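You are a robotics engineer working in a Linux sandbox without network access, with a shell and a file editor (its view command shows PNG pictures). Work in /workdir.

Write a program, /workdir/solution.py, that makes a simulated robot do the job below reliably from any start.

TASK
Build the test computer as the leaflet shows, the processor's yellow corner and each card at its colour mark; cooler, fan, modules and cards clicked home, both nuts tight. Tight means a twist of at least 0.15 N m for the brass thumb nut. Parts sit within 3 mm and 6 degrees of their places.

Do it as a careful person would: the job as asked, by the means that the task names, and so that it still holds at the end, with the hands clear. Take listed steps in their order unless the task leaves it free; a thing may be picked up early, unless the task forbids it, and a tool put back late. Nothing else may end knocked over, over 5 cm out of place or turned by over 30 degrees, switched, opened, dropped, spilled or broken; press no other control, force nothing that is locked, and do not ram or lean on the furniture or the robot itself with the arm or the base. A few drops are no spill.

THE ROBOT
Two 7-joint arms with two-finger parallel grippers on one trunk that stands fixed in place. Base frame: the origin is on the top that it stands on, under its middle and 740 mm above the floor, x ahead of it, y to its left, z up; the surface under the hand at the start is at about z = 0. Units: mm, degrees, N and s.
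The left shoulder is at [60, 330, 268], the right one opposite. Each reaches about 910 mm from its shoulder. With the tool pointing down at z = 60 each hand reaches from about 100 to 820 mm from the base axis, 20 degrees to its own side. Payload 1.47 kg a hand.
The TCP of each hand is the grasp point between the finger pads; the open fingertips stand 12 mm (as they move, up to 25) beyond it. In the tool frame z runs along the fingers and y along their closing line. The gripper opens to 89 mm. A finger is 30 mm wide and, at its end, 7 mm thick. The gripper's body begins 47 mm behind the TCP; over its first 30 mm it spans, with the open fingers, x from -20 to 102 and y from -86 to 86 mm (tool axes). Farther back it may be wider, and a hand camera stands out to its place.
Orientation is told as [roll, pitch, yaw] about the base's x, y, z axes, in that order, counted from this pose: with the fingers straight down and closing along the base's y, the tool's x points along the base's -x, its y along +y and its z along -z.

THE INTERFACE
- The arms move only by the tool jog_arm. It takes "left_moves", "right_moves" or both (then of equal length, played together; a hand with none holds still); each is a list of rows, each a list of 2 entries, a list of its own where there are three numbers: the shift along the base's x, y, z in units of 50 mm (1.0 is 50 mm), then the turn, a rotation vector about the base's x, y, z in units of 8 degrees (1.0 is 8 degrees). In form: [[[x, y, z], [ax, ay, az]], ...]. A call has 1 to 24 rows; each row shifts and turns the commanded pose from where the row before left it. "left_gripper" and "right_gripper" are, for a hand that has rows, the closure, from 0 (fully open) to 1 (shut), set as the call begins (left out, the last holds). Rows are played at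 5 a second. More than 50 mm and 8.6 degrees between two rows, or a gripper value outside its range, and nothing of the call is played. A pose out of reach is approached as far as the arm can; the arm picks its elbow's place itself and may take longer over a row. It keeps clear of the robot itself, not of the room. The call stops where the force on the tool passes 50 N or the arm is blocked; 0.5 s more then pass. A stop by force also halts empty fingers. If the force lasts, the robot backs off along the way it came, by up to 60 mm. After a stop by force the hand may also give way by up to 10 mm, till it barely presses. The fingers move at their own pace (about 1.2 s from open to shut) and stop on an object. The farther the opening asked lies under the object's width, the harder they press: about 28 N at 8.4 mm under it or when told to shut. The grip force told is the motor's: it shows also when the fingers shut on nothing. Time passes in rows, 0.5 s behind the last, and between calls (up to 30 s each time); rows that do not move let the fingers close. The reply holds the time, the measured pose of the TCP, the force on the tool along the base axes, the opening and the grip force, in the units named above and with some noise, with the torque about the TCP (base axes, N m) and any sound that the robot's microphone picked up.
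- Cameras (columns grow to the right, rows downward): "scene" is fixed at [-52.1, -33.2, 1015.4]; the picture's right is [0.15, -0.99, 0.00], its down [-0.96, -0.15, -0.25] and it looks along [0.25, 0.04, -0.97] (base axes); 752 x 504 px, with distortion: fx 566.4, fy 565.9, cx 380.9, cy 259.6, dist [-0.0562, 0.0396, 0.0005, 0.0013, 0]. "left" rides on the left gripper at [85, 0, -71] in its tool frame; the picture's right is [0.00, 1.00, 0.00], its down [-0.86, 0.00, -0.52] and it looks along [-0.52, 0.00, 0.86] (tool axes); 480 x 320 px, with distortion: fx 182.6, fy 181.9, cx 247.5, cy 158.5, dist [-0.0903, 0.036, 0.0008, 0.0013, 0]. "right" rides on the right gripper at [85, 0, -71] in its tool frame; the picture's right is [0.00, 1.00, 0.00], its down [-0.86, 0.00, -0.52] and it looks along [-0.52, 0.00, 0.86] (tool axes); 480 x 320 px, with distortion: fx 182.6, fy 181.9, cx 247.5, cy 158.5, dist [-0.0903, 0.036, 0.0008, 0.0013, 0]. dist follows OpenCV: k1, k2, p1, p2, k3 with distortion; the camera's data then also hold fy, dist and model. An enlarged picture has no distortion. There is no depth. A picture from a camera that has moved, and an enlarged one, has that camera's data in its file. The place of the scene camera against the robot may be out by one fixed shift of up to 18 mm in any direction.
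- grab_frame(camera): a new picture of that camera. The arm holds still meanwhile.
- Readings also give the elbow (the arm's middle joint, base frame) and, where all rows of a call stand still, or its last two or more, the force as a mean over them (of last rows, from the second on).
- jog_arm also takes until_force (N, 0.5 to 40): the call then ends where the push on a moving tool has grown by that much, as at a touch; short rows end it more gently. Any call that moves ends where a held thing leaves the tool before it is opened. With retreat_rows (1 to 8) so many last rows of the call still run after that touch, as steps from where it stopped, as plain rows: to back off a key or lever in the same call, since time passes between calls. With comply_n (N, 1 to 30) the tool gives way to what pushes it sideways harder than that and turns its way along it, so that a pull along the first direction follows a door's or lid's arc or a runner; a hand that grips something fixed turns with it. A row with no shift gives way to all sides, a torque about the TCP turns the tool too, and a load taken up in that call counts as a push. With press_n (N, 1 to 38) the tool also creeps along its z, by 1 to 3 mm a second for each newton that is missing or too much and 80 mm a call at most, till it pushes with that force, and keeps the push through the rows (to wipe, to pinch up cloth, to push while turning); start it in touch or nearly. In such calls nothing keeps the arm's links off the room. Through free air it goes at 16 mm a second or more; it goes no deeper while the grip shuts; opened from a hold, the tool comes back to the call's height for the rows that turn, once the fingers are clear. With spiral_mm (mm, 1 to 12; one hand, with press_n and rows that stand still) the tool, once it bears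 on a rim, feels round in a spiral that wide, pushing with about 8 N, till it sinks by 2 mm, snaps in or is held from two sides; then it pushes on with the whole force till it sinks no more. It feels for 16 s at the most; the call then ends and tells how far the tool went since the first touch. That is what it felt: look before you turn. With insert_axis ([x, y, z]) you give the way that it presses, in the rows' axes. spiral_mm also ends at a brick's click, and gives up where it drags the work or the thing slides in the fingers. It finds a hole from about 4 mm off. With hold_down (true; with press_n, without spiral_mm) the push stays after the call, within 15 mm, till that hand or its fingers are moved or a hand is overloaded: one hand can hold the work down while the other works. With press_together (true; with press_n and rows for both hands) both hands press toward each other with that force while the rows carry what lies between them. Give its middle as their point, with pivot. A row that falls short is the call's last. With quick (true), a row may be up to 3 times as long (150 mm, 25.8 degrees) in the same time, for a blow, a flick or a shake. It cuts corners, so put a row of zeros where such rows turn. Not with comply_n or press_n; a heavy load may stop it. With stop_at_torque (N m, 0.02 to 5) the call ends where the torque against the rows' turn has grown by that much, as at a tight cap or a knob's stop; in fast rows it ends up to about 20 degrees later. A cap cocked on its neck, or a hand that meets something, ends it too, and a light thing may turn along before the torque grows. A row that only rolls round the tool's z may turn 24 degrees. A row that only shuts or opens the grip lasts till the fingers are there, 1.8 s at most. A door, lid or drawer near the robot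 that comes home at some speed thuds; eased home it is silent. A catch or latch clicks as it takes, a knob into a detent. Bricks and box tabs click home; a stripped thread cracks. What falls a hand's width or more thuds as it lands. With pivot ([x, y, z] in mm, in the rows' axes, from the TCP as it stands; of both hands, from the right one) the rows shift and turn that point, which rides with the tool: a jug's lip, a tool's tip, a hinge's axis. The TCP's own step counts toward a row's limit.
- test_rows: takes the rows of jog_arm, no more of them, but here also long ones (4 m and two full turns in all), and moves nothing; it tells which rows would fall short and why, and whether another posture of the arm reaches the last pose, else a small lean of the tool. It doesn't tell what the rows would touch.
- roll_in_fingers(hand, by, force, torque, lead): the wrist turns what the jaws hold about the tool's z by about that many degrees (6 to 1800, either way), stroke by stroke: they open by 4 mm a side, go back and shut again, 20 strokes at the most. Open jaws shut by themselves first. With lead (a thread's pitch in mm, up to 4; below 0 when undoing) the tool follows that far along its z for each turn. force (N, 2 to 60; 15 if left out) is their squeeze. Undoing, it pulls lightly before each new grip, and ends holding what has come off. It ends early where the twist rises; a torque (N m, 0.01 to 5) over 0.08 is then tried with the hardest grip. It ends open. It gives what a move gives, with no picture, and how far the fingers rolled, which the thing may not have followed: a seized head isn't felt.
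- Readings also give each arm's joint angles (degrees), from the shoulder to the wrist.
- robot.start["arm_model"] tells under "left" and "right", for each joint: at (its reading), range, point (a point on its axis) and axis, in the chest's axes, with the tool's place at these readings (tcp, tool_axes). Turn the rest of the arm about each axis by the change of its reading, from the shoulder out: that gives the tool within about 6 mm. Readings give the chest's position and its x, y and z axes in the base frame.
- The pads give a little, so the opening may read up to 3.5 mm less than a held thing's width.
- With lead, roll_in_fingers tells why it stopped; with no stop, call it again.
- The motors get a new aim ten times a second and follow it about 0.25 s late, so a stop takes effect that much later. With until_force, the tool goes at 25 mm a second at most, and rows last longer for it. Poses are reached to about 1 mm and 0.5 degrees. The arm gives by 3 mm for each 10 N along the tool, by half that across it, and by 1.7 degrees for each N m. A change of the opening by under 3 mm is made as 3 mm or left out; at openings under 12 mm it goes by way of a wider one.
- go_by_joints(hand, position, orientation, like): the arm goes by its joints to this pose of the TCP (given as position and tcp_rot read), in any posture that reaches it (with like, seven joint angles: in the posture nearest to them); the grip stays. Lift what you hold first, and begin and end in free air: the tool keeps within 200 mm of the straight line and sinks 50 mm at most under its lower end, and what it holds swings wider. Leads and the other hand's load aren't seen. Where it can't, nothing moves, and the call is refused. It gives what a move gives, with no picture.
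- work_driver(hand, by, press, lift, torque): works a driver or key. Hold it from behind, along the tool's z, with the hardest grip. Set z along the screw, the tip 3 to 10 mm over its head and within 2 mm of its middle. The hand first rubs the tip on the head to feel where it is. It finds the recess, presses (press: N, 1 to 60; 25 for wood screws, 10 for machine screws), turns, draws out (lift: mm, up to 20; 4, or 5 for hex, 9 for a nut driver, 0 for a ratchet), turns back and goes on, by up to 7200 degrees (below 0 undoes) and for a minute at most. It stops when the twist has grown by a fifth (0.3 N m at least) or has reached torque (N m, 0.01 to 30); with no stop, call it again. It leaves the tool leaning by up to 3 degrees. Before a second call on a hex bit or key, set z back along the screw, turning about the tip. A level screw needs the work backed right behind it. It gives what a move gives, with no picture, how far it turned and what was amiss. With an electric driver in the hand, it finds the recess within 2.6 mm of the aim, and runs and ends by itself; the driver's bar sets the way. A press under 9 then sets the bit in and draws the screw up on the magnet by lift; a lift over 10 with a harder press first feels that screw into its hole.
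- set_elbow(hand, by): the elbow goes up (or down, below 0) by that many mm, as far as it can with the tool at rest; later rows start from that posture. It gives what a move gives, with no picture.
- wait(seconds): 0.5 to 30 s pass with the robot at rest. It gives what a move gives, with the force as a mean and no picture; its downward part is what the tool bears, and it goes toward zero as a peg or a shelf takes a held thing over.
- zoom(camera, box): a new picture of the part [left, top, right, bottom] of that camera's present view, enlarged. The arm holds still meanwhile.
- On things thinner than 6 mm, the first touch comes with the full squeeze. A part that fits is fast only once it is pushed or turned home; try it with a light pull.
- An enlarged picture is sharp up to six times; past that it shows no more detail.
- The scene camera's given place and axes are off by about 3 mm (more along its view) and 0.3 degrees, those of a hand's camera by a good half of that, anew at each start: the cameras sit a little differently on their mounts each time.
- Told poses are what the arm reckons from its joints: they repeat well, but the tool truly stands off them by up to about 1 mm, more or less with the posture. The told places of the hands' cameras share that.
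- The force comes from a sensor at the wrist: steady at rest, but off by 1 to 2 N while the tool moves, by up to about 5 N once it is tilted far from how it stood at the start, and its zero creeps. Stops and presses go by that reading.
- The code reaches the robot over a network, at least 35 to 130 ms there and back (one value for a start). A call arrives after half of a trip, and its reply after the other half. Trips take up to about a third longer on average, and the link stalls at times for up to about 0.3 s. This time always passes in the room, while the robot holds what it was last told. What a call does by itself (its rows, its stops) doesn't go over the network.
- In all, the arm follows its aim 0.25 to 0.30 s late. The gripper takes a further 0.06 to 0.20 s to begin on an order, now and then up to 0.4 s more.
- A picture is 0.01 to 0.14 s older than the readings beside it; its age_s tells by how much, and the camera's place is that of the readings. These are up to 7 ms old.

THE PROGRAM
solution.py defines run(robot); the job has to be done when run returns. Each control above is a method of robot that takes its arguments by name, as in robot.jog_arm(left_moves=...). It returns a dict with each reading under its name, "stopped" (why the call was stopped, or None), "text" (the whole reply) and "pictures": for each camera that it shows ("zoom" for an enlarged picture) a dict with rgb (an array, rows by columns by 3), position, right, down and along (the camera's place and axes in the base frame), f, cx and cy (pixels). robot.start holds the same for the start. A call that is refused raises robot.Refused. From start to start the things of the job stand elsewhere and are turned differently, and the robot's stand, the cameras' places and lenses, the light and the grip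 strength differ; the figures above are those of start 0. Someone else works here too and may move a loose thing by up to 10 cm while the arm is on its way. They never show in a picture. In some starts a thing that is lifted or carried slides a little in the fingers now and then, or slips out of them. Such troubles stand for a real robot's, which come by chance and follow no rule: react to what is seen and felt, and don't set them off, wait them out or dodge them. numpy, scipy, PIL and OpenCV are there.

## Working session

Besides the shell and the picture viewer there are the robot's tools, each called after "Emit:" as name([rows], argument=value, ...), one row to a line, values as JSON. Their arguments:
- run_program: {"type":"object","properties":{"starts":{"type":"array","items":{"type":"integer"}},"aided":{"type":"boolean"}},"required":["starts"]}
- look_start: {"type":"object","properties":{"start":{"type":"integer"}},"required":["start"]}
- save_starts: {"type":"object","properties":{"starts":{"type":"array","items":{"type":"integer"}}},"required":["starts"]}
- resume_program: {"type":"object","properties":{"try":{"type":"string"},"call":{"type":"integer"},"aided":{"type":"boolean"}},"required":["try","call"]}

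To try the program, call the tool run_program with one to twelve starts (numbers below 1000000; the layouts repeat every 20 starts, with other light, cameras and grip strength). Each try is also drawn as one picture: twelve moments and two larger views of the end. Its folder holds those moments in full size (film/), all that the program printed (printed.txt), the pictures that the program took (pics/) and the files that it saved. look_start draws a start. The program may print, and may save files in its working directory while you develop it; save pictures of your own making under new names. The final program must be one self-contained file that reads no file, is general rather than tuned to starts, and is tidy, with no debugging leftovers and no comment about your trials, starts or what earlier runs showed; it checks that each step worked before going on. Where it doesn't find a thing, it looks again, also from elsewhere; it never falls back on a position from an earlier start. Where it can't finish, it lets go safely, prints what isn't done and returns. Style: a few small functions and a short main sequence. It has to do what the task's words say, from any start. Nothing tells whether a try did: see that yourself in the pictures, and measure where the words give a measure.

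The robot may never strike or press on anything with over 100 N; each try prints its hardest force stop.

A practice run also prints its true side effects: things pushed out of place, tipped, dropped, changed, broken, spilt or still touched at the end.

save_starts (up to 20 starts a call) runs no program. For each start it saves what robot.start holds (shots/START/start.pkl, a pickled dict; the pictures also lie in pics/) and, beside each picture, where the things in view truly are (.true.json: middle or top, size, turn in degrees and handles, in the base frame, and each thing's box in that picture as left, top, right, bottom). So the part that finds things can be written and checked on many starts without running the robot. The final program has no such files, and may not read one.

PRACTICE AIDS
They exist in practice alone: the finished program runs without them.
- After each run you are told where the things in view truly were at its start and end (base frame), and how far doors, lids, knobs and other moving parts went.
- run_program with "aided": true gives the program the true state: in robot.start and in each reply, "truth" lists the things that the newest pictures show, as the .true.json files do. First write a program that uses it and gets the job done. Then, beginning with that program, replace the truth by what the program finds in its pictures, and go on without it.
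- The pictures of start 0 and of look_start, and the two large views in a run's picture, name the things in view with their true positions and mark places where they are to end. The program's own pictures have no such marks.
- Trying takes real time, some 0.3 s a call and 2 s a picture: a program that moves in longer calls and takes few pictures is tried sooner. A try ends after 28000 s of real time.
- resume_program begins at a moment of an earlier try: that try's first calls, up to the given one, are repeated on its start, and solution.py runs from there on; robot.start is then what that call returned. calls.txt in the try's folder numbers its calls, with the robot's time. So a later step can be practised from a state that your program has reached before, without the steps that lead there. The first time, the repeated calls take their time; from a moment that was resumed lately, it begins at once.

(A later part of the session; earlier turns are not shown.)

```bash
cd /workdir && cat src/f_room.py
```

```text
# ---------------------------------------------------------------- the things of the job

NOWHERE = upright(0, 0, -2000)
STROKE = 120    # how far the wrist turns a nut at a time


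class Thing:
    """A thing with its place on what carries it: another thing, a hand, or None for the room."""

    def __init__(self, name, shape, base=None, place=NOWHERE):
        self.name, self.shape, self.base, self.place = name, shape, base, place

    @property
    def pose(self):
        return self.place if self.base is None else self.base.pose @ self.place

    @property
    def middle(self):
        return apply(self.pose, self.shape.middle)

    @property
    def found(self):
        return self.pose[2, 3] > -1000

    def set(self, pose, base):
        self.base, self.place = base, pose if base is None else inv(base.pose) @ pose


@dataclass
class Kind:
    shape: Shape
    widths: tuple       # along its x, y and z, where the fingers can close on it
    tips: tuple         # heights on the part for the fingertips, the firmest first
    grip_yaws: tuple
    pitches: tuple      # how the hand may lean about its closing line
    seat_yaws: tuple    # the turns in which it fits
    entry: float        # from first touching its seat to home
    force: float = 0    # the most that it may take to click home

    def __post_init__(self):
        self.is_board = 0 < self.widths[0] < 4
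        self.width = self.widths[0 if self.is_board else 1]
        self.core = -self.widths[2] / 2 * UP if self.is_board else self.shape.middle

    def width_in(self, grip):
        return self.widths[np.abs(grip[:3, 1]).argmax()]

    def is_edgewise(self, grip):
        """Whether the fingers close on the edges of a board."""
        return self.is_board and abs(grip[0, 1]) < 0.7

    def opening_for(self, grip):
        """A board that leans in its slot needs the more room, the taller it is."""
        return self.width_in(grip) + (7 + self.widths[2] / 7 if self.is_board and not self.is_edgewise(grip) else 10)

    def grip(self, tips, yaw, pitch=0, aside=0):
        """The tool's pose on the part, with the fingertips at this height."""
        pads = upright(0, aside, tips + 13 * abs(np.sin(np.radians(pitch))), yaw) @ DOWN @ frame(turn=(0, pitch, 0))
        return pads @ frame((0, 0, -fingertip(self.width)))

    def grips(self):
        """The tool's poses in which the part can be fitted, each after its worth."""
        asides = (0, -15, 15) if self.is_board else (0,)
        for tips, yaw, pitch, aside in itertools.product(self.tips, self.grip_yaws, self.pitches, asides):
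            yield 80 - 0.5 * abs(pitch) - 20 * self.tips.index(tips) - abs(aside), self.grip(tips, yaw, pitch, aside)


def up_to(angle):
    return range(-angle, angle + 1, 10)


KINDS = {'processor': Kind(PROCESSOR, (45, 45, 4.6), (-2.5,), (0, 180), up_to(10), (0,), 6),
         'cooler': Kind(COOLER, (52, 52, 0), (3, 12), (0, 180), up_to(20), (0, 180), 9, 30),
         'fan': Kind(FAN, (50, 50, 12), (1.5, 5), (0, 90, 180, 270), up_to(20), (0, 90, 180, 270), 7.5, 30),
         'regulator': Kind(REGULATOR, (1.6, 66, 42), (-13, -9), (90, 270), up_to(30), (0,), 7, 22),
         'memory module': Kind(MEMORY, (3.6, 0, 31), (-22, -17), (90, 270), up_to(40), (-90, 90), 6, 22),
         'card': Kind(CARD, (1.6, 0, 70), (-16, -11), (90, 270), up_to(30), (0,), 9, 22),
         'clamp bar': Kind(BAR, (0, 14, 8), (1,), (0, 180), up_to(20), (0, 180), 19.5),
         'nut': Kind(NUT, (24, 24, 15), (1, 5.5), range(0, 360, 30), (0,), range(0, 360, 30), 12)}
# A processor with no room under its rim is taken by its lid, on which only the corners of the fingertips get a hold.
BY_LID = Kind(PROCESSOR, (28.2, 28.2, 0), (3.2,), (0, 90, 180, 270), (-12, 12), (0,), 6)


class Part(Thing):
    def __init__(self, kind, seat, holder=None, home=NOWHERE):
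        super().__init__(kind, KINDS[kind].shape, holder, home)
        self.kind, self.seat, self.done, self.home = KINDS[kind], seat, False, Thing(kind, self.shape, holder, home)
        self.last_seen, self.missed_at = None, []
        self.ready, self.failed = False, []    # whether it can be fitted as it is held; grips that came to nothing

    @property
    def foot(self):
        return upright(0, 0, self.shape.skin[:, 2].min() + 3)

    @property
    def bed(self):
        return apply(self.pose, self.shape.hull)[:, 2].min()

    @property
    def gripped_pose(self):
        """Its pose once the fingers have shut on it: a board that leans in its slot stands up."""
        foot, rights = self.pose @ self.foot, self.kind.is_board and tilt_of(self.pose) < 7
        return upright(*foot[:3, 3], yaw_of(foot)) @ inv(self.foot) if rights else self.pose

    def steadiness(self, pose):
        """How likely it is to stay in this pose, from 0 to 1: a board does not stand on its edge, save in its slot."""
        if not self.kind.is_board:
            return 1 if tilt_of(pose) < 25 or self.shape is NUT else 0.85
        at_home = np.linalg.norm(apply(pose, self.shape.middle) - self.home.middle) < 8
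        return 1 if at_home else np.interp(abs(pose[2, 0]), (0.2, 0.4, 1), (0.5, 0.85, 1))

    def lose(self):
        self.last_seen = self.middle if self.found else self.last_seen
        self.set(NOWHERE, None)


class Room:
    def __init__(self, robot):
        self.robot, self.chassis = robot, Thing('chassis', CHASSIS)
        chips, cards = self.holders = Thing('chip holder', CHIP_HOLDER), Thing('card holder', CARD_HOLDER)
        self.parts = [
            Part('processor', (*SOCKET, 24), chips, upright(-60, -10, 20)),
            Part('cooler', (*SOCKET, 28.5), chips, upright(-45, 62, 21)),
            Part('fan', (*SOCKET, 58.3), chips, upright(12, -10, 14)),
            Part('regulator', (*REGULATOR_SLOT, 59), chips, upright(70, 58, 54)),
            *(Part('memory module', (*slot, 48), chips, upright(-35, y, 43.3, -90))
              for slot, y in zip(MEMORY_SLOTS, (-66, -98))),
            *(Part('card', seat, cards, upright(x, -8.5, 84.3)) for seat, x in zip(CARD_SEATS[::-1], (15, -30, -75))),
            Part('clamp bar', (*np.mean(STUDS, 0), 98.2), cards, upright(70, -3, 19, 90)),
            *(Part('nut', (*stud, 106)) for stud in STUDS)]
        self.things = [self.chassis, *self.holders, *self.parts]
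        self.clicks = 0    # catches that have taken since the last part was done, less those that have let go
        self.wall = -505   # the wall on the right stands beyond this y, and beyond all that is on the table
        self.arms = [Arm(robot, side, self) for side in ('right', 'left')]
        self.marks, self.before = {}, {}    # the card seat for each colour; each hand's wide view before this part
        self.put_leaflet(420, 0)

    def put_leaflet(self, front, yaw):
        self.leaflet = upright(front, 0, 0, yaw) @ frame(turn=(0, 26, 0)), box((0, 200), (-330, 420), (0, 300))[None]

    def other(self, arm):
        return self.arms[arm is self.arms[0]]

    def solids(self, *without):
        return [(thing.pose, thing.shape.boxes) for thing in self.things if thing.found and thing not in without]

    def obstacles(self, *without):
        return self.solids(*without) + COLUMNS + [STAND, self.leaflet]

    def hand_room(self, tool, gap, part):
        """How far a hand that has come down to this pose keeps from everything but the part."""
        solids = near(self.solids(part) + [TABLE, STAND, self.leaflet], tool[:3, 3], 200)
        roughly = distance_to(solids, apply(tool, hand_skin(gap))).min()
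        if roughly < -2:
            return roughly
        way = [backed(tool, distance) for distance in (0, 15, 30, 50, 80)]
        points = np.concatenate([apply(pose, hand_skin(gap, 12)) for pose in way[:3:2]])
        others = np.concatenate([apply(thing.pose, thing.shape.skin) for thing in self.things if thing is not part])
        others = others[(np.linalg.norm(others - tool[:3, 3], axis=1) < 170) & (others[:, 2] > points[:, 2].min() - 8)]
        hands = [(pose, hand_boxes(gap)) for pose in way]
        return min(distance_to(solids, points).min(), distance_to(hands, others).min(initial=99))


def approach(room, arm, part, pose, grip, turns=()):
    """How much room the arm has to hold the part at this pose, and to turn it so; and the posture to come from."""
    tool = pose @ grip
    way = [above(backed(tool, 50), part, inv(grip)), backed(tool, 50), tool]
    space = 5 + 10 * room.hand_room(tool, part.kind.width_in(grip) + 10, part)
    if space < 2 * TOO_TIGHT:
        return space, None
    posture, margin = arm.posture_for(way + [pose @ upright(0, 0, 0, turn) @ grip for turn in turns])
    return min(margin, space), posture


def best_seat(room, arm, part, grip):
    """The room that the arm has at the seat, the posture to come from, and the part's pose on the chassis."""
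    best = -1e4, None, None
    for yaw in part.kind.seat_yaws:
        seat, turns = upright(*part.seat, yaw), (-STROKE / 2, -STROKE) if part.shape is NUT else ()
        margin, posture = approach(room, arm, part, room.chassis.pose @ seat, grip, turns)
        best = max(best, (margin, posture, seat), key=by_worth)
        if margin > 30:
            break
    return best
```

```bash
cd /workdir && ls runs | tail -14; d=$(ls -d runs/*326* | tail -1); echo $d; ls $d; n=$(grep -n "^card: " $d/printed.txt | head -5); echo "$n"; grep -n "^== " $d/printed.txt
```

```text
069_start321
069_start322
070_start326
070_start327
070_start328
070_start329
070_start330
070_start331
070_start333
070_start335
070_start336
070_start338
070_start341
070_start342
runs/070_start326
calls.txt
cp.pkl
film
film.png
fits.pkl
pics
printed.txt
solution.py
598:card: it is not seen in the fingers
687:card: the fingers missed it
718:card: it is not where it was
766:card: it is not where it was
791:card: it is not where it was
1:== - start call 0
54:== 0 processor call 29
99:== 1 cooler call 68
138:== 2 fan call 103
182:== 3 regulator call 139
353:== 4 memory module call 294
409:== 5 memory module call 338
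484:== 6 card call 397
540:== 7 card call 439
613:== 8 card call 497
664:== 7 card call 534
```

```bash
cd /workdir && sed -n 484,795p runs/070_start326/printed.txt | cut -c1-230
```

```text
== 6 card call 397
  #398 732s go_ r  p[248.3, -2.5, 361.2] r[13.3, 1.1, 131.4] F[0.3, -0.3, 0.3] g11.9/0 [72, -8, -13, 102, 1, 99, 109] 
  #399 735s go_ r  p[354.7, -210.1, 405.1] r[15.1, -7.1, 145.7] F[0.1, -0.4, 0.0] g11.9/0 [43, -15, -16, 101, -5, 110, 61] 
  #400 736s go_ r  p[380.2, -149.1, 361.7] r[14.1, -9.8, 157.5] F[0.2, -0.7, 0.2] g11.9/0 [45, -6, -14, 100, -2, 103, 53] 
  #401 738s go_ r  p[344.7, -350.3, 500.2] r[0.0, 0.1, -179.8] F[0.2, -0.1, 0.1] g11.9/0 [15, -27, -11, 96, -6, 111, 3] 
  * pick left tilt 0.0 tool tilt 0.0 mid [-6.15 -6.7  40.34]
  #404 742s go_ l  p[350.3, 361.7, 364.1] r[0.5, -1.5, 91.0] F[-0.3, -0.3, -0.1] g11.9/0 [49, -46, -33, 124, -24, 97, -66] 
  #405 744s go_ l  p[311.4, 331.1, 221.2] r[0.1, 0.0, -3.4] F[-0.2, -0.1, 0.1] g11.9/0 [46, -58, -36, 153, -30, 80, -153] 
  #406 746s jog l {'gripper': 0.79} p[311.5, 331.0, 221.6] r[0.0, 0.0, -3.3] F[-0.1, -0.4, 0.0] g18.8/0  
  fit#139 CARD_HOLDER 0.96 [-1.64  1.28 -1.93  0.    0.01  0.03]
  fit#140 CARD 0.38 [-0.11 -0.15 -0.    0.   -0.72  0.01]
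  fit#141 CARD 0.46 [ 0.16  0.22  0.01  0.    0.09 -0.05]
  fit#142 CARD 0.77 [ 0.03  0.47  0.01 -0.   -0.1   0.01]
  #408 752s jog l {'force': 8} p[309.7, 331.5, 128.3] r[0.0, 0.0, -3.4] F[-0.2, -0.2, 0.1] g18.8/0  
  fit#143 CARD_HOLDER 0.88 [-0.06 -0.34 -1.47 -0.    0.01 -0.03]
  fit#144 CARD 0.38 [0.42 0.11 0.01 0.01 3.38 0.08]
  fit#145 CARD 0.45 [ 0.09  0.15  0.02  0.01  0.46 -0.  ]
  fit#146 CARD 0.69 [ 0.    0.24  0.02  0.01 -0.12  0.05]
  #410 755s jog l {'force': 8} p[309.8, 331.5, 128.4] r[0.0, 0.0, -3.4] F[-0.2, -0.3, 0.1] g18.8/0  
  #411 758s jog l {'force': 6} p[310.0, 331.5, 96.0] r[0.0, 0.0, -3.4] F[-0.2, -0.5, 0.1] g18.8/0  
  #412 759s jog l {'force': 4} p[310.1, 331.7, 92.8] r[0.0, 0.0, -3.4] F[-0.3, -0.5, -0.1] g18.8/0  
  #413 761s jog l {'gripper': 1.0} p[310.1, 331.7, 92.7] r[0.0, 0.0, -3.4] F[-0.1, -0.5, 0.2] g1.7/24  
  * shut [0.2 0.  0.3]
  #414 763s jog l  p[310.2, 331.5, 104.9] r[0.0, 0.0, -3.4] F[-0.1, -0.3, -0.6] g1.7/24  
  * drawn [ 0.2  0.2 -0.5]
  #415 765s jog l  p[310.2, 331.8, 124.5] r[0.0, 0.0, -3.4] F[-0.1, -0.4, -0.7] g1.7/24  
  #416 767s jog l  p[309.9, 331.7, 221.6] r[0.0, 0.0, -3.4] F[-0.1, -0.4, -0.7] g1.7/24  
  #417 770s go_ l  p[367.8, 197.7, 299.9] r[-4.8, -2.7, 101.6] F[-0.1, -0.3, -0.8] g1.7/24 [47, -32, -16, 133, -14, 76, -42] 
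  #418 772s go_ l  p[329.5, -30.0, 289.8] r[-0.1, 0.0, -162.6] F[0.0, -0.6, -0.3] g1.7/24 [49, -6, 4, 113, 0, 73, 70] 
  fit#147 FINGER_BACKS 0.91 [ 0.96 -0.   -1.65  0.    0.   -0.  ]
  fit#148 CARD 0.70 [0.22 0.   1.76 0.23 0.22 0.  ]
  fit#149 CARD 0.78 [-0.97  0.    1.85  0.26  0.14 -0.  ]
  fit#150 CARD 0.78 [-0.97  0.    1.85  0.26  0.14 -0.  ]
  * tilt 0.26
  * seat 35.0 0.0
  #420 776s go_ l  p[276.1, 30.1, 266.5] r[-0.4, -0.2, 99.7] F[-0.4, -0.4, -0.7] g1.7/24 [52, -21, 2, 131, 0, 70, -26] 
  #421 779s go_ l  p[225.6, 88.9, 223.7] r[0.0, -0.1, 1.4] F[-0.1, -0.4, -0.5] g1.7/24 [56, -36, 0, 149, 0, 66, -123] 
  #422 780s jog l  p[226.3, 63.9, 222.9] r[0.0, -0.1, 1.5] F[-0.2, -0.3, -0.6] g1.7/24  
  #424 782s jog l  p[224.6, 114.1, 222.9] r[0.0, -0.2, 1.5] F[-0.1, -0.4, -0.6] g1.7/24  
  fit#151 CHASSIS 0.88 [-2.1   0.35 -0.63  0.    0.01  0.06]
  #426 784s jog l  p[223.7, 89.4, 222.8] r[0.0, -0.2, 1.5] F[-0.3, -0.4, -0.8] g1.7/24  
  #427 789s jog l {'force': 8} p[223.5, 89.7, 119.0] r[0.0, -0.1, 1.5] F[-0.2, -0.4, -0.5] g1.7/24  
  fit#152 CHASSIS 0.86 [ 0.09 -0.18 -0.04 -0.01  0.   -0.01]
  #429 790s jog l {'force': 6} p[223.4, 89.5, 111.2] r[0.0, -0.1, 1.5] F[-0.1, -0.4, -0.6] g1.7/24  
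  #430 792s jog l  p[223.4, 89.5, 111.3] r[0.0, -0.1, 1.5] F[-0.2, -0.5, -0.6] g1.7/24  
  #431 793s jog l {'force': 4} p[223.5, 89.0, 110.8] r[0.0, -0.1, 1.5] F[-0.4, -0.1, 0.4] g1.7/24  stopped in row 3 (left hand): the force on the tool changed by as much as was asked; the commanded pose now lies on the row's line,
  * touch 10.76
  #432 795s jog l  p[224.8, 89.4, 109.5] r[-0.2, -0.8, 1.5] F[4.0, -0.1, 2.2] g1.7/24  
  #433 798s jog l  p[225.4, 90.1, 108.2] r[-0.4, -0.4, 1.4] F[0.1, -0.5, 6.9] g1.7/24  
  #434 800s jog l  p[225.6, 89.4, 107.0] r[-0.4, -0.4, 1.4] F[-0.5, -0.2, 10.8] g1.7/24  
  #435 803s jog l  p[225.4, 90.3, 104.3] r[-0.5, -0.6, 1.4] F[-1.0, -0.9, 12.1] g1.7/24  heard: snap
  #436 805s jog l  p[225.4, 90.5, 104.3] r[-0.6, -0.6, 1.3] F[-4.1, -0.7, 3.6] g1.7/24  
  * press 1 [-1.85  1.22 -4.25]
  #437 806s jog l {'gripper': 0.89} p[225.4, 90.5, 104.3] r[-0.6, -0.6, 1.4] F[-0.4, -0.4, -0.1] g9.9/0  
  #438 808s jog l  p[226.6, 91.3, 123.2] r[-0.6, -0.6, 1.4] F[-0.2, -0.3, -0.3] g9.9/0  
  #439 810s jog l  p[226.6, 90.8, 167.9] r[-0.6, -0.6, 1.4] F[-0.4, -0.6, -0.3] g9.9/0  
== 7 card call 439
  #440 812s go_ l  p[325.3, 155.1, 358.0] r[-2.7, 0.6, 85.9] F[-0.3, -0.3, 0.1] g9.9/0 [55, -34, -15, 126, -10, 85, -51] 
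  #441 814s go_ l  p[345.1, 350.5, 499.7] r[0.1, 0.1, -179.9] F[-0.4, -0.9, -0.3] g9.9/0 [55, -36, -30, 95, -19, 115, 21] 
  * pick left tilt 0.0 tool tilt 0.0 mid [-6.15 -6.7  40.34]
  #444 816s go_ l  p[308.3, 300.8, 411.9] r[4.7, -2.1, -102.9] F[-0.1, -0.3, 0.1] g9.9/0 [2, -44, 1, 124, 4, 96, 81] 
  #445 818s go_ l  p[312.8, 376.7, 221.4] r[0.0, 0.1, -3.6] F[-0.1, -0.7, 0.1] g9.9/0 [-50, -53, 32, 153, 26, 76, 140] 
  #446 820s jog l {'gripper': 0.79} p[312.7, 376.6, 221.2] r[0.0, 0.1, -3.6] F[0.0, -0.4, 0.0] g18.8/0  
  fit#153 CARD_HOLDER 0.95 [-0.09 -0.05 -1.92  0.01  0.01  0.11]
  fit#154 CARD 0.40 [ 0.11 -0.1  -0.01 -0.    0.79  0.1 ]
  fit#155 CARD 0.51 [ 0.02  0.17  0.01 -0.   -0.01 -0.01]
  fit#156 CARD 0.80 [-0.04  0.57  0.01 -0.   -0.01 -0.02]
  #448 826s jog l {'force': 8} p[312.8, 376.9, 128.1] r[0.0, 0.1, -3.6] F[-0.3, -0.4, 0.0] g18.8/0  
  fit#157 CARD_HOLDER 0.94 [-0.03 -0.01 -1.8   0.01  0.01 -0.01]
  fit#158 CARD 0.47 [0.43 0.16 0.01 0.   3.32 0.08]
  fit#159 CARD 0.51 [ 0.02  0.21  0.02  0.    0.06 -0.  ]
  fit#160 CARD 0.81 [-0.06  0.66  0.04  0.01  0.02  0.01]
  #450 830s jog l {'force': 8} p[312.8, 377.0, 128.2] r[0.0, 0.1, -3.5] F[-0.5, -0.5, 0.0] g18.8/0  
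  #451 832s jog l {'force': 6} p[312.9, 376.5, 95.9] r[0.0, 0.1, -3.6] F[-0.2, -0.3, 0.0] g18.8/0  
  #452 833s jog l {'force': 4} p[313.0, 377.0, 92.7] r[0.0, 0.1, -3.5] F[-0.1, -0.6, 0.0] g18.8/0  
  #453 835s jog l {'gripper': 1.0} p[312.9, 377.0, 92.6] r[0.0, 0.1, -3.5] F[-0.1, -0.6, 0.0] g1.7/24  
  * shut [0. 0. 0.]
  #454 837s jog l  p[313.4, 376.6, 105.1] r[0.0, 0.1, -3.6] F[-0.2, -0.5, -0.1] g1.7/24  
  * drawn [-0.1  0.1 -0.1]
  #455 839s jog l  p[313.3, 376.8, 124.7] r[0.0, 0.1, -3.6] F[-0.3, -0.3, -0.8] g1.7/24  
  #456 840s jog l  p[313.2, 376.6, 221.8] r[0.0, 0.2, -3.5] F[-0.5, -0.4, -0.8] g1.7/24  
  #457 842s go_ l  p[373.2, 189.0, 291.4] r[-0.3, -4.7, -86.7] F[-0.4, -0.3, -0.5] g1.7/24 [1, -29, 16, 133, 13, 74, 105] 
  #458 844s go_ l  p[329.5, -30.5, 290.4] r[0.0, 0.2, -162.6] F[-0.6, -0.3, -0.9] g1.7/24 [51, -6, 2, 113, 0, 73, 70] 
  fit#161 FINGER_BACKS 0.92 [ 1.09 -0.   -1.87  0.    0.   -0.  ]
  fit#162 CARD 0.26 [ 0.32  0.    0.1  -0.23  2.53 -0.  ]
  fit#163 CARD 0.80 [-0.3   0.   15.82 -1.17  3.55 -0.  ]
  fit#164 CARD 0.80 [-0.31  0.   15.82 -1.17  3.58 -0.  ]
  * tilt -1.17
  * seat 31.4 0.0
  #460 848s go_ l  p[251.7, 53.2, 309.2] r[1.3, 4.7, 95.4] F[-0.1, -0.5, -0.6] g1.7/24 [29, -33, 18, 132, 14, 76, -43] 
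  #461 851s go_ l  p[221.3, 130.0, 236.8] r[0.2, -3.6, 1.7] F[-0.3, -0.5, -0.6] g1.7/24 [9, -58, 34, 152, 27, 78, -154] 
  #462 852s jog l  p[221.6, 104.9, 237.6] r[-0.1, -3.6, 1.3] F[-0.4, -0.2, -0.8] g1.7/24  
  #464 854s jog l  p[220.5, 155.1, 237.0] r[-0.1, -3.6, 1.3] F[-0.2, -0.7, -0.7] g1.7/23  
  fit#165 CHASSIS 0.88 [ 0.1  -0.1  -0.62  0.    0.01  0.11]
  #466 856s jog l  p[221.3, 130.1, 236.6] r[-0.1, -3.6, 1.3] F[-0.3, -0.2, -0.7] g1.7/24  
  #467 861s jog l {'force': 8} p[221.2, 130.4, 133.3] r[-0.1, -3.6, 1.3] F[-0.3, -0.2, -0.5] g1.7/23  
  fit#166 CHASSIS 0.88 [ 0.1  -0.   -0.01 -0.    0.   -0.01]
  #469 862s jog l {'force': 6} p[221.3, 130.0, 125.3] r[-0.1, -3.7, 1.2] F[-0.5, -0.5, 0.0] g1.7/23  
  #470 864s jog l  p[221.3, 130.0, 125.2] r[-0.1, -3.7, 1.3] F[-0.2, -0.5, -0.2] g1.7/24  
  #471 865s jog l {'force': 4} p[221.0, 130.0, 123.6] r[0.0, -3.6, 1.3] F[-0.1, -0.3, -0.6] g1.7/24  stopped in row 3 (left hand): the force on the tool changed by as much as was asked; the commanded pose now lies on the row's lin
  * touch 9.74
  #472 867s jog l  p[220.4, 131.3, 120.8] r[-0.1, -3.8, 1.3] F[0.4, -0.4, 0.3] g1.7/24  
  #473 870s jog l  p[222.2, 130.7, 122.0] r[-0.3, -3.9, 1.3] F[4.0, 0.0, 8.3] g0.0/22  
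  #474 872s jog l  p[225.1, 131.0, 119.7] r[-0.3, -3.3, 1.2] F[-0.9, -0.4, 1.6] g0.0/22  stopped in row 8 (left hand): the held thing left the tool; the commanded pose is now the measured one
  #475 873s jog l  p[225.1, 131.0, 119.8] r[-0.3, -3.4, 1.2] F[-1.4, -0.4, 1.3] g0.0/23  
  * press 0 [-4.33  0.79 -5.69]
  #476 875s jog l  p[224.9, 131.0, 139.6] r[-0.3, -3.5, 1.2] F[-0.3, -0.7, -0.5] g0.0/23  
  #477 877s jog l  p[225.0, 131.2, 237.1] r[-0.3, -3.5, 1.2] F[-0.4, -0.5, -0.2] g0.0/23  
  #478 880s go_ l  p[257.1, 51.7, 304.3] r[1.5, 4.9, 95.5] F[-0.2, -0.5, -0.4] g0.0/23 [32, -31, 16, 133, 13, 75, -42] 
  #479 883s go_ l  p[330.3, -30.7, 290.0] r[-0.3, 0.2, -162.7] F[-0.3, -0.3, -0.2] g0.0/23 [48, -5, 5, 112, 0, 73, 70] 
  fit#167 FINGER_BACKS 1.00 [ 1.08 -0.   -3.52  0.    0.   -0.  ]
  fit#168 CARD 0.12 [-0.3   0.    0.21 -0.7  -0.41 -0.  ]
  fit#169 CARD 0.15 [-6.17  0.    3.2   0.11 -2.65  0.  ]
  fit#170 CARD 0.25 [ -4.1    0.     6.71  -0.9  -12.57  -0.  ]
card: it is not seen in the fingers
  #482 887s jog r {'gripper': 0.75} p[344.8, -350.2, 500.2] r[0.0, 0.1, -179.9] F[0.2, -0.1, 0.1] g22.0/0  
  #484 890s jog l {'gripper': 0.89} p[330.1, -30.5, 290.0] r[-0.2, 0.2, -162.8] F[-0.3, -0.3, -0.2] g9.9/0  
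  #485 892s go_ l  p[372.1, 136.3, 436.2] r[-1.8, 5.6, -173.1] F[-0.5, 0.0, -0.1] g9.9/0 [50, -21, -11, 104, -9, 94, 46] 
  #486 893s go_ l  p[344.7, 350.4, 500.4] r[0.3, 0.0, -179.8] F[-0.1, -0.9, 0.0] g9.9/0 [55, -35, -30, 95, -19, 115, 21] 
  fit#171 CHASSIS 0.73 [ 1.24 -1.06 -0.62  0.   -0.01  0.01]
  fit#172 CHIP_HOLDER 0.97 [ 0.53  0.86 -1.09 -0.   -0.    0.13]
  fit#173 CARD_HOLDER 0.91 [ 1.11 -0.83 -2.74  0.   -0.   -0.1 ]
  fit#174 CARD 0.95 [ 0.77  0.08 -0.    0.    3.61  0.15]
  fit#175 BAR 0.68 [ 0.2   0.04 -0.01  0.   -0.    0.  ]
  fit#176 NUT 0.87 [ 0.35  0.08 -0.01  0.   -0.    0.05]
  fit#177 NUT 0.91 [ 0.36  0.03 -0.01  0.   -0.   -0.04]
  rec#178 CARD 0.22 x1 [318. -27.  53.] tilt 137
  rec#179 CARD 0.36 x1 [232. 111.  68.] tilt 24
  * surveyed s497 []
== 8 card call 497
  * pick left tilt 0.0 tool tilt 10.0 mid [-9.18 -6.7  41.25]
  #500 936s go_ l  p[351.3, 351.9, 391.3] r[-1.8, 3.1, -96.0] F[-0.5, -0.5, 0.1] g9.9/0 [13, -34, -9, 120, -8, 96, 89] 
  #501 938s go_ l  p[321.3, 420.8, 223.4] r[0.0, 10.0, -3.2] F[0.1, -0.9, -0.1] g9.9/0 [-33, -32, 14, 144, 3, 76, 154] 
  #502 940s jog l {'gripper': 0.79} p[321.4, 420.5, 223.3] r[0.1, 10.0, -3.5] F[-0.1, -0.6, 0.0] g18.8/0  
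  fit#180 CARD_HOLDER 0.97 [-2.02  0.53 -1.89  0.01  0.01  0.07]
  fit#181 CARD 0.40 [ 0.16  0.17  0.01 -0.    1.02 -0.01]
  fit#182 CARD 0.46 [ 0.07  0.42  0.01 -0.    0.18 -0.05]
  fit#183 CARD 0.72 [-0.07  0.79  0.01  0.    0.05  0.03]
  #504 946s jog l {'force': 8} p[319.7, 420.5, 130.5] r[0.1, 10.0, -3.5] F[-0.1, -0.8, 0.0] g18.8/0  
  fit#184 CARD_HOLDER 0.97 [-0.07 -0.02 -1.77  0.01  0.01 -0.  ]
  fit#185 CARD 0.51 [0.52 0.47 0.02 0.   3.6  0.06]
  fit#186 CARD 0.44 [ 0.08  0.59  0.02  0.    0.22 -0.03]
  fit#187 CARD 0.74 [-0.13  1.    0.03  0.01  0.08  0.06]
  #506 948s jog l {'force': 8} p[319.7, 420.5, 130.6] r[0.1, 10.0, -3.5] F[0.0, -0.7, -0.2] g18.8/0  
  #507 950s jog l {'force': 6} p[320.0, 420.6, 97.5] r[0.1, 10.0, -3.5] F[-0.2, -0.8, 0.3] g18.8/0  
  #508 952s jog l {'force': 4} p[319.9, 420.6, 95.3] r[0.1, 10.0, -3.5] F[-0.3, -0.5, 0.1] g18.8/0  
  #509 954s jog l {'gripper': 1.0} p[319.9, 420.6, 95.2] r[0.1, 10.0, -3.5] F[-0.2, -0.3, 0.2] g1.7/24  
  * shut [0.1 0.2 0.1]
  #510 956s jog l  p[320.5, 420.8, 106.5] r[0.1, 10.0, -3.5] F[-0.3, -0.5, -0.7] g1.7/24  
  * drawn [ 0.   0.  -0.8]
  #511 958s jog l  p[320.0, 420.4, 127.2] r[0.1, 10.0, -3.5] F[-0.2, -0.4, -0.8] g1.7/24  
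  #512 960s jog l  p[320.1, 420.8, 224.2] r[0.1, 10.0, -3.5] F[-0.2, -0.7, -0.7] g1.7/24  
  #513 961s go_ l  p[405.3, 219.0, 265.8] r[-3.9, 2.1, -84.0] F[-0.3, -0.1, -0.8] g1.7/24 [9, -19, 8, 128, 2, 74, 112] 
  #514 964s go_ l  p[330.5, -28.8, 289.6] r[0.0, -0.1, -162.7] F[-0.1, -0.4, -0.6] g1.7/24 [51, -6, 2, 113, 0, 73, 70] 
  fit#188 FINGER_BACKS 0.93 [ 0.94 -0.   -1.55  0.    0.   -0.  ]
  fit#189 CARD 0.76 [-1.1   0.    3.88  0.2   2.02 -0.  ]
  fit#190 CARD 0.76 [-1.15  0.    4.    0.28  2.04 -0.  ]
  fit#191 CARD 0.76 [-1.16 -0.    3.99  0.28  2.05 -0.  ]
  * tilt 0.2
  * seat 34.8 0.0
  #516 967s go_ l  p[291.2, 100.2, 307.2] r[-2.3, -0.5, 104.5] F[-0.3, -0.4, -0.8] g1.7/24 [67, -32, -16, 132, -11, 79, -20] 
  #517 970s go_ l  p[227.1, 170.0, 228.3] r[0.0, 8.1, 1.4] F[-0.2, -0.4, -0.7] g1.7/24 [88, -59, -38, 151, -24, 85, -108] 
  #518 972s jog l  p[228.5, 145.2, 228.0] r[0.0, 8.1, 1.6] F[0.0, -0.5, -0.5] g1.7/23  
  #520 973s jog l  p[227.1, 194.6, 228.2] r[0.0, 8.1, 1.6] F[-0.1, -0.6, -0.7] g1.7/24  
  fit#192 CHASSIS 0.82 [-2.14  0.58 -0.83  0.    0.01 -0.14]
  #522 975s jog l  p[225.0, 170.3, 227.9] r[0.0, 8.1, 1.6] F[-0.2, -0.4, -0.6] g1.7/24  
  #523 980s jog l {'force': 8} p[225.3, 170.7, 123.5] r[0.0, 8.1, 1.6] F[-0.3, -0.6, -0.5] g1.7/24  
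  fit#193 CHASSIS 0.69 [-0.05 -0.05 -0.02  0.    0.   -0.  ]
  #525 981s jog l {'force': 6} p[225.6, 170.4, 115.7] r[0.0, 8.1, 1.6] F[-0.2, -0.6, -0.6] g1.7/24  
  #526 983s jog l  p[225.6, 170.3, 115.7] r[0.0, 8.1, 1.6] F[-0.2, -0.4, -0.6] g1.7/24  
  #527 984s jog l {'force': 4} p[226.0, 169.9, 110.7] r[0.0, 8.0, 1.5] F[0.1, -0.5, -1.3] g1.7/24  stopped in row 5 (left hand): the force on the tool changed by as much as was asked; the commanded pose now lies on the row's line,
  * touch 6.11
  #528 987s jog l  p[226.2, 170.9, 109.2] r[-0.2, 7.7, 1.3] F[2.5, -0.7, 2.6] g1.7/24  
  #529 989s jog l  p[226.3, 170.7, 108.0] r[-0.2, 7.8, 1.4] F[1.1, -0.5, 7.9] g1.7/24  
  #530 992s jog l  p[225.9, 172.0, 104.9] r[-0.4, 7.7, 1.3] F[1.1, -1.4, 7.4] g1.7/24  heard: snap
  #531 993s jog l  p[225.8, 172.4, 104.9] r[-0.6, 7.6, 1.2] F[3.4, -1.7, -1.3] g1.7/24  
  * press 1 [-0.59  2.05 -0.4 ]
  #532 995s jog l {'gripper': 0.89} p[225.2, 172.5, 104.3] r[-0.6, 7.6, 1.2] F[-0.2, -0.6, 0.0] g9.9/0  
  #533 997s jog l  p[225.3, 172.3, 124.0] r[-0.6, 7.6, 1.2] F[-0.4, -0.3, -0.1] g9.9/0  
  #534 998s jog l  p[224.8, 172.5, 169.8] r[-0.6, 7.6, 1.2] F[-0.3, -0.4, -0.2] g9.9/0  
== 7 card call 534
  #535 1002s go_ l  p[239.0, 168.5, 225.3] r[2.6, -0.6, 137.3] F[-0.4, -0.4, -0.4] g9.9/0 [64, -51, -19, 155, -13, 74, 12] 
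  #536 1005s go_ l  p[232.9, 141.4, 252.0] r[0.0, -0.1, -90.0] F[-0.1, -0.4, -0.2] g9.9/0 [44, -46, 3, 150, 2, 75, 135] 
  #537 1009s jog l {'gripper': 0.0} p[233.0, 141.6, 251.9] r[0.0, -0.1, -90.0] F[0.0, -0.3, -0.3] g88.7/0  
  #538 1010s jog l  p[208.1, 142.1, 251.6] r[0.1, -0.1, -90.0] F[-0.3, -0.5, -0.1] g88.7/0  
  #540 1012s jog l  p[257.6, 142.0, 251.8] r[0.0, -0.1, -90.0] F[-0.5, -0.5, -0.1] g88.7/0  
  rec#194 CARD 0.35 x2 [232. 113.  68.] tilt 22
  #542 1038s go_ l  p[317.7, 209.1, 399.1] r[1.7, 0.5, -139.6] F[-0.2, -0.4, -0.4] g88.7/0 [50, -39, -15, 121, -10, 95, 78] 
  #543 1040s go_ l  p[345.5, 350.0, 500.2] r[0.2, -0.1, -180.0] F[-0.2, -0.6, -0.3] g88.7/0 [58, -36, -32, 94, -20, 116, 23] 
  * pick left tilt 22.13 tool tilt 24.87 mid [ 9.18  6.7  41.25]
  #546 1043s go_ l  p[244.0, 206.0, 400.8] r[12.7, -4.3, 164.6] F[0.0, -0.6, -0.3] g88.7/0 [24, -46, -3, 126, 11, 102, 9] 
  #547 1044s go_ l  p[229.7, 154.8, 218.8] r[22.3, -11.0, 176.9] F[-0.3, -0.9, 0.6] g88.7/0 [-10, -55, 25, 158, 43, 88, -4] 
  #548 1048s jog l {'gripper': 0.79} p[229.6, 154.5, 218.4] r[22.3, -10.9, 177.3] F[-0.2, -0.7, 0.2] g18.3/0  
  fit#195 CARD 0.57 [ 0.74 -1.88  0.    0.    0.    0.22]
  #550 1052s jog l {'force': 8} p[230.5, 151.1, 147.0] r[22.3, -10.9, 177.3] F[-0.1, -0.7, 0.3] g18.3/0  
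  fit#196 CARD 0.63 [ 0.03  0.16 -0.19  0.49  0.23 -0.02]
  #552 1054s jog l {'force': 8} p[230.5, 149.7, 147.2] r[22.3, -10.9, 177.3] F[-0.1, -0.6, 0.2] g18.3/0  
  #553 1056s jog l {'force': 6} p[230.5, 135.0, 108.9] r[21.9, -11.2, 177.3] F[-0.3, -0.5, 0.3] g18.3/0  
  #554 1057s jog l {'force': 6} p[231.9, 134.3, 108.6] r[21.9, -11.2, 177.3] F[-0.1, -0.6, 0.3] g18.3/0  
  #555 1058s jog l {'force': 6} p[230.8, 135.1, 108.6] r[21.9, -11.2, 177.8] F[-0.1, -0.8, 0.3] g18.3/0  
  #556 1060s jog l {'force': 4} p[231.3, 133.6, 106.0] r[21.9, -11.2, 177.8] F[-0.2, -0.6, 0.1] g18.3/0  
  #557 1062s jog l {'gripper': 1.0} p[231.3, 135.6, 106.1] r[21.5, -11.3, 178.1] F[-1.5, 4.0, 2.7] g6.1/27  
  * shut [-1.3  4.6  2.6]
card: the fingers missed it
  #559 1065s jog r {'gripper': 0.64} p[344.7, -350.0, 500.1] r[0.0, 0.1, -179.9] F[0.2, 0.4, 0.0] g31.9/0  
  #561 1068s jog l {'gripper': 0.82} p[231.5, 135.5, 106.2] r[21.3, -11.4, 178.3] F[-0.1, -0.5, 0.0] g15.9/0  
  #562 1070s jog l  p[230.3, 141.3, 124.4] r[22.3, -11.2, 177.6] F[0.0, -0.9, 0.1] g15.9/0  
  #563 1071s jog l  p[230.9, 140.5, 174.3] r[22.3, -11.2, 177.6] F[-0.1, -0.8, 0.2] g15.9/0  
  #564 1072s jog l  p[230.8, 143.0, 175.1] r[21.3, -11.4, 178.3] F[0.0, -0.9, 0.1] g15.9/0  
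  #565 1074s go_ l  p[244.9, 175.7, 385.5] r[13.5, -3.9, 162.3] F[-0.1, -0.6, -0.1] g15.9/0 [25, -44, 0, 128, 14, 98, 10] 
  #566 1075s go_ l  p[345.4, 350.2, 500.9] r[0.5, -0.2, 179.8] F[-0.2, -0.1, -0.1] g15.9/0 [55, -35, -31, 94, -18, 116, 21] 
  fit#197 CHASSIS 0.67 [ 1.99 -0.95 -1.84  0.   -0.01  0.13]
  fit#198 CHIP_HOLDER 0.97 [-0.14  0.31 -1.29 -0.   -0.   -0.05]
  fit#199 CARD_HOLDER 0.92 [ 1.84 -1.05 -3.32  0.    0.   -0.08]
  fit#200 BAR 0.68 [-0.11  0.19 -0.01  0.   -0.   -0.02]
  fit#201 NUT 0.89 [ 0.1   0.01 -0.01  0.   -0.    0.04]
  fit#202 NUT 0.85 [-0.12  0.13 -0.01  0.   -0.   -0.03]
  rec#203 CARD 0.31 x1 [229. 137.  28.] tilt 93
  rec#204 CARD 0.16 x1 [  79. -568.   47.] tilt 157
  * surveyed s576 []
  #577 1118s go_ l  p[292.2, 204.8, 396.7] r[-0.5, 1.9, 85.5] F[-0.2, -0.1, -0.8] g15.9/0 [55, -43, -16, 123, -10, 97, -53] 
  #578 1121s go_ l  p[203.1, 140.8, 252.0] r[0.0, -0.1, 0.0] F[0.2, -0.3, 0.1] g15.9/0 [54, -50, 0, 152, 0, 78, -127] 
  #579 1124s jog l {'gripper': 0.0} p[202.9, 140.7, 251.7] r[0.0, -0.1, -0.1] F[-0.1, -0.6, 0.0] g88.7/0  
  #580 1126s jog l  p[202.7, 115.9, 251.8] r[0.0, -0.1, -0.1] F[-0.5, -0.4, 0.0] g88.7/0  
  #582 1127s jog l  p[202.2, 165.5, 251.6] r[0.0, -0.1, -0.1] F[-0.1, -0.5, 0.0] g88.7/0  
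  rec#205 CARD 0.18 x2 [223. 136.  39.] tilt 95
  rec#206 CARD 0.18 x2 [258. 249.  67.] tilt 25
  #584 1159s go_ l  p[286.7, 222.1, 396.5] r[-0.6, 1.6, 85.8] F[-0.4, -0.5, -0.2] g88.7/0 [56, -46, -17, 124, -11, 98, -52] 
  #585 1162s go_ l  p[345.5, 350.0, 500.7] r[0.2, 0.1, -180.0] F[0.1, -0.4, -0.1] g88.7/0 [55, -35, -31, 94, -19, 115, 21] 
  * pick left tilt 24.58 tool tilt 24.58 mid [-6.15 -6.7  40.34]
  #588 1164s go_ l  p[332.1, 248.1, 365.5] r[-13.0, -0.5, 179.6] F[0.0, -0.6, -0.4] g88.7/0 [60, -36, -22, 123, -22, 100, 40] 
  #589 1165s go_ l  p[259.4, 207.2, 216.9] r[-24.3, 5.1, 174.6] F[-0.2, -0.3, -0.1] g88.7/0 [72, -39, -17, 151, -28, 86, 63] 
  #590 1168s jog l {'gripper': 0.79} p[259.4, 207.1, 217.9] r[-24.2, 5.1, 175.0] F[-0.2, -0.1, -0.3] g18.8/0  
  fit#207 CARD 0.38 [ 1.19  1.72 -0.   -0.   -0.   -0.03]
card: it is not where it was
  #593 1171s jog r {'gripper': 0.53} p[344.7, -350.0, 500.1] r[0.0, 0.1, -179.8] F[0.2, 0.3, 0.0] g42.0/0  
  #595 1174s jog l {'gripper': 0.68} p[259.4, 207.1, 217.8] r[-24.2, 5.1, 175.0] F[-0.3, -0.2, -0.2] g28.7/0  
  #596 1176s go_ l  p[330.2, 246.1, 367.8] r[-12.8, 0.5, 178.9] F[-0.4, -0.3, -0.4] g28.7/0 [66, -38, -24, 123, -25, 101, 43] 
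  #597 1177s go_ l  p[344.6, 350.0, 500.7] r[0.1, -0.1, -180.0] F[-0.1, -0.6, -0.2] g28.7/0 [61, -37, -32, 94, -21, 117, 24] 
  fit#208 CHASSIS 0.68 [-0.29 -1.1  -0.89  0.   -0.01  0.1 ]
  fit#209 CHIP_HOLDER 0.96 [-0.44  0.25 -1.08 -0.   -0.    0.01]
  fit#210 CARD_HOLDER 0.89 [-0.63 -0.12 -3.32  0.   -0.    0.01]
  fit#211 BAR 0.68 [-0.02  0.11 -0.01  0.   -0.01 -0.03]
  fit#212 NUT 0.87 [-0.04 -0.06 -0.01  0.   -0.    0.02]
  fit#213 NUT 0.90 [ 0.08 -0.19 -0.01  0.   -0.   -0.03]
  rec#214 CARD 0.24 x1 [314. 282.  55.] tilt 25
  rec#215 CARD 0.05 x1 [  47. -564.   56.] tilt 35
  * surveyed s607 []
  #608 1219s go_ l  p[330.2, 315.8, 385.0] r[0.4, 0.0, 89.5] F[-0.2, -0.5, 0.1] g28.7/0 [53, -47, -28, 123, -20, 100, -61] 
  #609 1222s go_ l  p[285.3, 281.7, 252.2] r[0.1, 0.0, 0.0] F[-0.2, -0.2, -0.4] g28.7/0 [44, -57, -23, 152, -19, 83, -146] 
  #610 1225s jog l {'gripper': 0.0} p[285.1, 282.4, 251.8] r[0.1, 0.0, -0.1] F[-0.4, -0.6, -0.1] g88.7/0  
  #611 1226s jog l  p[284.9, 257.1, 251.9] r[0.1, 0.0, -0.1] F[-0.2, -0.3, -0.4] g88.7/0  
  #613 1228s jog l  p[285.2, 307.2, 251.9] r[0.1, 0.0, -0.1] F[-0.2, -0.7, -0.3] g88.7/0  
  rec#216 CARD 0.11 x2 [312. 291.  59.] tilt 97
  rec#217 CARD 0.13 x2 [267. 269.  45.] tilt 10
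  #615 1260s go_ l  p[329.5, 334.4, 383.2] r[0.2, -0.2, 90.4] F[-0.6, -0.9, -0.2] g88.7/0 [52, -49, -29, 123, -22, 101, -62] 
  #616 1263s go_ l  p[345.6, 350.0, 500.2] r[0.1, 0.1, 179.9] F[-0.5, -0.6, -0.8] g88.7/0 [55, -35, -30, 95, -19, 115, 21] 
  * push right [ 25.  -43.3   0. ] tool tilt 4.05 z 39.75
  #619 1271s go_ r  p[473.9, -174.1, 403.4] r[-3.2, -12.1, -110.6] F[0.3, -0.3, 0.6] g42.0/0 [29, 5, -5, 81, -6, 105, -46] 
  #620 1274s go_ r  p[373.6, 140.8, 264.8] r[-5.2, -4.2, -43.6] F[0.1, -0.4, 0.2] g42.0/0 [56, 23, 2, 79, -4, 83, -78] 
  #621 1275s go_ r  p[256.7, 297.1, 170.0] r[-3.5, -1.9, 19.3] F[0.2, 0.3, 0.8] g42.0/0 [72, 43, 3, 64, -6, 75, -123] 
  #622 1279s jog r {'gripper': 1.0} p[256.5, 298.3, 169.7] r[-3.5, -2.1, 19.2] F[0.1, -0.1, 0.4] g0.0/23  
  #623 1283s jog r {'force': 6} p[255.9, 297.8, 85.1] r[-3.5, -2.1, 19.2] F[-0.1, -0.1, 0.5] g0.0/23  
  #624 1285s jog r {'force': 2.5} p[256.3, 298.1, 73.8] r[-3.5, -2.1, 19.2] F[0.2, -0.1, 0.6] g0.0/23  
  #625 1290s jog r {'force': 5} p[281.3, 255.7, 73.9] r[-3.5, -2.1, 19.1] F[0.1, 0.0, 0.2] g0.0/23  
  #626 1291s jog r  p[281.2, 256.9, 73.7] r[-3.5, -2.1, 19.2] F[-0.1, -0.1, 0.3] g0.0/23  
  * pushed [ 24.9 -41.2  -0.1]
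  #627 1293s jog r  p[280.4, 258.5, 93.4] r[-3.5, -2.1, 19.1] F[-0.1, 0.1, 0.4] g0.0/23  
  #628 1294s jog r  p[280.3, 259.0, 170.2] r[-3.5, -2.1, 19.2] F[0.3, -0.3, 0.2] g0.0/23  
  #629 1296s go_ r  p[261.2, 227.7, 252.1] r[0.1, -0.1, 0.3] F[0.1, 0.2, 0.1] g0.0/22 [72, 24, -2, 82, 1, 74, -111] 
  #630 1300s jog r {'gripper': 0.0} p[261.5, 227.5, 251.7] r[0.0, 0.0, -0.1] F[0.0, 0.1, 0.4] g88.7/0  
  #631 1302s jog r  p[261.4, 202.8, 252.0] r[0.0, 0.0, -0.1] F[0.0, 0.1, 0.3] g88.7/0  
  #633 1303s jog r  p[261.1, 252.8, 251.8] r[0.0, -0.1, -0.1] F[0.0, 0.3, 0.3] g88.7/0  
  rec#218 CARD 0.21 x2 [308. 268.  62.] tilt 130
  rec#219 CARD 0.15 x2 [197. 143.  47.] tilt 164
  #635 1336s go_ r  p[439.4, -52.9, 417.9] r[1.9, -2.1, -89.9] F[-0.1, 0.2, 0.2] g88.7/0 [46, 1, -8, 84, -3, 94, -53] 
  #636 1338s go_ r  p[344.8, -348.8, 499.9] r[-0.1, 0.0, -179.8] F[0.1, 0.4, 0.4] g88.7/0 [15, -27, -11, 96, -5, 111, 3] 
  * pick left tilt 130.39 tool tilt 40.39 mid [-27.72  -3.25  31.72]
  #639 1340s go_ l  p[357.1, 289.4, 376.1] r[12.4, -11.5, 151.3] F[-0.6, -1.0, 0.3] g88.7/0 [22, -21, -15, 111, 2, 104, -19] 
  #640 1342s go_ l  p[360.0, 286.7, 228.2] r[40.4, 0.0, 138.8] F[-0.3, -1.3, 0.7] g88.7/0 [-8, -7, -3, 128, 23, 93, -58] 
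  #641 1344s jog l {'gripper': 0.1} p[359.9, 286.8, 229.1] r[40.5, 0.0, 138.7] F[-0.5, -1.1, 0.7] g80.0/0  
  fit#220 CARD 0.15 [ 0.16 -0.01 -0.01 -0.01  0.   -0.09]
card: it is not where it was
  #645 1348s go_ l  p[353.0, 288.0, 380.7] r[12.1, -11.4, 150.9] F[-0.3, -0.7, -0.3] g80.0/0 [24, -22, -16, 111, 2, 105, -18] 
  #646 1350s go_ l  p[345.5, 350.2, 500.8] r[0.1, 0.2, -179.9] F[-0.3, -0.4, -0.3] g80.0/0 [55, -35, -30, 95, -19, 115, 21] 
  fit#221 CHASSIS 0.67 [-0.31 -0.09 -0.84  0.   -0.01  0.01]
  fit#222 CHIP_HOLDER 0.97 [ 0.03  0.51 -1.17 -0.   -0.    0.  ]
  fit#223 CARD_HOLDER 0.85 [-0.52  0.25 -3.27  0.    0.    0.03]
  fit#224 BAR 0.68 [-0.11 -0.05 -0.01  0.   -0.   -0.  ]
  fit#225 NUT 0.87 [ 0.2   0.17 -0.01  0.   -0.    0.02]
  fit#226 NUT 0.89 [ 0.09  0.21 -0.01  0.   -0.   -0.05]
  rec#227 CARD 0.22 x1 [306. 277.  49.] tilt 169
  * surveyed s655 []
  #656 1372s go_ l  p[345.1, 276.9, 396.9] r[-0.4, 1.6, 153.6] F[-0.1, -0.6, -0.3] g80.0/0 [33, -37, -14, 121, -9, 94, -5] 
  #657 1373s go_ l  p[327.1, 255.8, 251.7] r[0.0, -0.2, 135.1] F[-0.3, -0.4, -0.1] g80.0/0 [16, -40, 0, 147, 0, 73, -29] 
  #658 1375s jog l {'gripper': 0.0} p[327.3, 254.8, 252.0] r[0.0, -0.1, 135.2] F[-0.3, -0.4, -0.2] g88.7/0  
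  #659 1376s jog l  p[345.0, 273.1, 251.8] r[0.0, -0.1, 135.2] F[-0.2, -0.4, -0.3] g88.7/0  
  #661 1377s jog l  p[309.6, 237.6, 252.1] r[-0.1, -0.1, 135.2] F[-0.2, -0.5, -0.3] g88.7/0  
  rec#228 CARD 0.16 x2 [347. 250.  52.] tilt 174
  rec#229 CARD 0.18 x2 [343. 251.  44.] tilt 156
  #663 1409s go_ l  p[331.0, 263.9, 400.6] r[-0.2, 2.0, 152.8] F[-0.5, -0.6, -0.8] g88.7/0 [36, -40, -13, 122, -9, 95, -2] 
  #664 1410s go_ l  p[345.3, 350.4, 500.0] r[0.3, 0.1, -179.9] F[-0.5, -0.9, -1.3] g88.7/0 [55, -35, -30, 95, -19, 115, 21] 
  * pick left tilt 156.39 tool tilt 47.36 mid [-70.97   7.48  18.32]
  #667 1412s go_ l  p[408.5, 289.1, 388.2] r[-19.1, 22.1, -179.7] F[-0.5, -0.4, -0.8] g88.7/0 [47, -38, -15, 129, -38, 83, 41] 
  #668 1414s go_ l  p[382.4, 207.8, 240.1] r[-31.8, 37.0, 156.0] F[-0.6, 0.1, -0.4] g88.7/0 [44, -42, -2, 162, -59, 53, 64] 
  #669 1417s jog l {'gripper': 0.79} p[382.3, 207.8, 239.9] r[-31.6, 37.0, 156.1] F[-0.6, 0.0, -0.2] g18.8/0  
  fit#230 CARD 0.00 [-0.  0.  0.  0.  0.  0.]
card: it is not where it was
  #673 1422s jog l {'gripper': 0.68} p[382.3, 207.8, 239.9] r[-31.6, 37.0, 156.1] F[-0.5, 0.0, -0.3] g28.7/0  
  #674 1423s go_ l  p[407.4, 282.5, 392.2] r[-18.5, 23.4, 179.8] F[-0.7, -0.2, -0.9] g28.7/0 [48, -39, -15, 129, -38, 83, 42] 
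  #675 1424s go_ l  p[345.4, 349.5, 499.5] r[-0.2, 0.1, 179.9] F[-0.2, -1.3, -0.4] g28.7/0 [55, -35, -30, 95, -19, 115, 21] 
  fit#231 CHASSIS 0.68 [-0.28 -0.7  -0.93  0.   -0.01  0.07]
```

```bash
cd /workdir && export PYTHONPATH=$PYTHONPATH:dev && cat dev/build.py; ls -t dev | head -20; grep -l "CP" dev/*.py; cat dev/res*.py 2>/dev/null | head -30; sed -n 437,441p runs/070_start326/calls.txt | cut -c1-200; sed -n 473,477p runs/070_start326/calls.txt | cut -c1-200
```

```text
import sys,glob,pickle,base64,zlib,re
parts=sorted(glob.glob('/workdir/src/[a-y]_*.py')); args=sys.argv[1:]
text=''.join(open(p).read() for p in parts)
if not args: text=''.join(l for l in text.splitlines(True) if not l.rstrip().endswith('#DEV'))
if '--resume' in args:
    i=args.index('--resume'); run,key=args[i+1:i+3]; del args[i:i+3]
    cps=pickle.load(open('/workdir/runs/%s/cp.pkl'%run,'rb')); cp=cps[int(key) if key.isdigit() else key]
    text+='\nimport pickle,base64,zlib\nCP=pickle.loads(zlib.decompress(base64.b64decode(%r)))\n'%base64.b64encode(zlib.compress(pickle.dumps(cp))).decode()
    print('resume at call',cp['n'])
for extra in args: text+='\n\n'+(open(extra).read() if extra.endswith('.py') else extra)+'\n'
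open('/workdir/solution.py','w').write(text)
print(len(text.splitlines()),'lines')
sb.py
x7.py
pm.py
h1.py
dk.py
fb.pkl
fl.py
lab.py
fh.py
fb.py
cb.py
cpu_tilt.py
x20.py
cpu_stats.py
cb.pkl
r5.py
r4.py
r3.py
r2.py
r1.py
dev/build.py
dev/dv.py
dev/k3.py
dev/log.py
437 806.5 s jog_arm
438 808.3 s jog_arm
439 809.7 s jog_arm
440 811.9 s go_by_joints
441 814.1 s go_by_joints
473 869.9 s jog_arm
474 872.2 s jog_arm
475 873.4 s jog_arm
476 875.2 s jog_arm
477 877.0 s jog_arm
```

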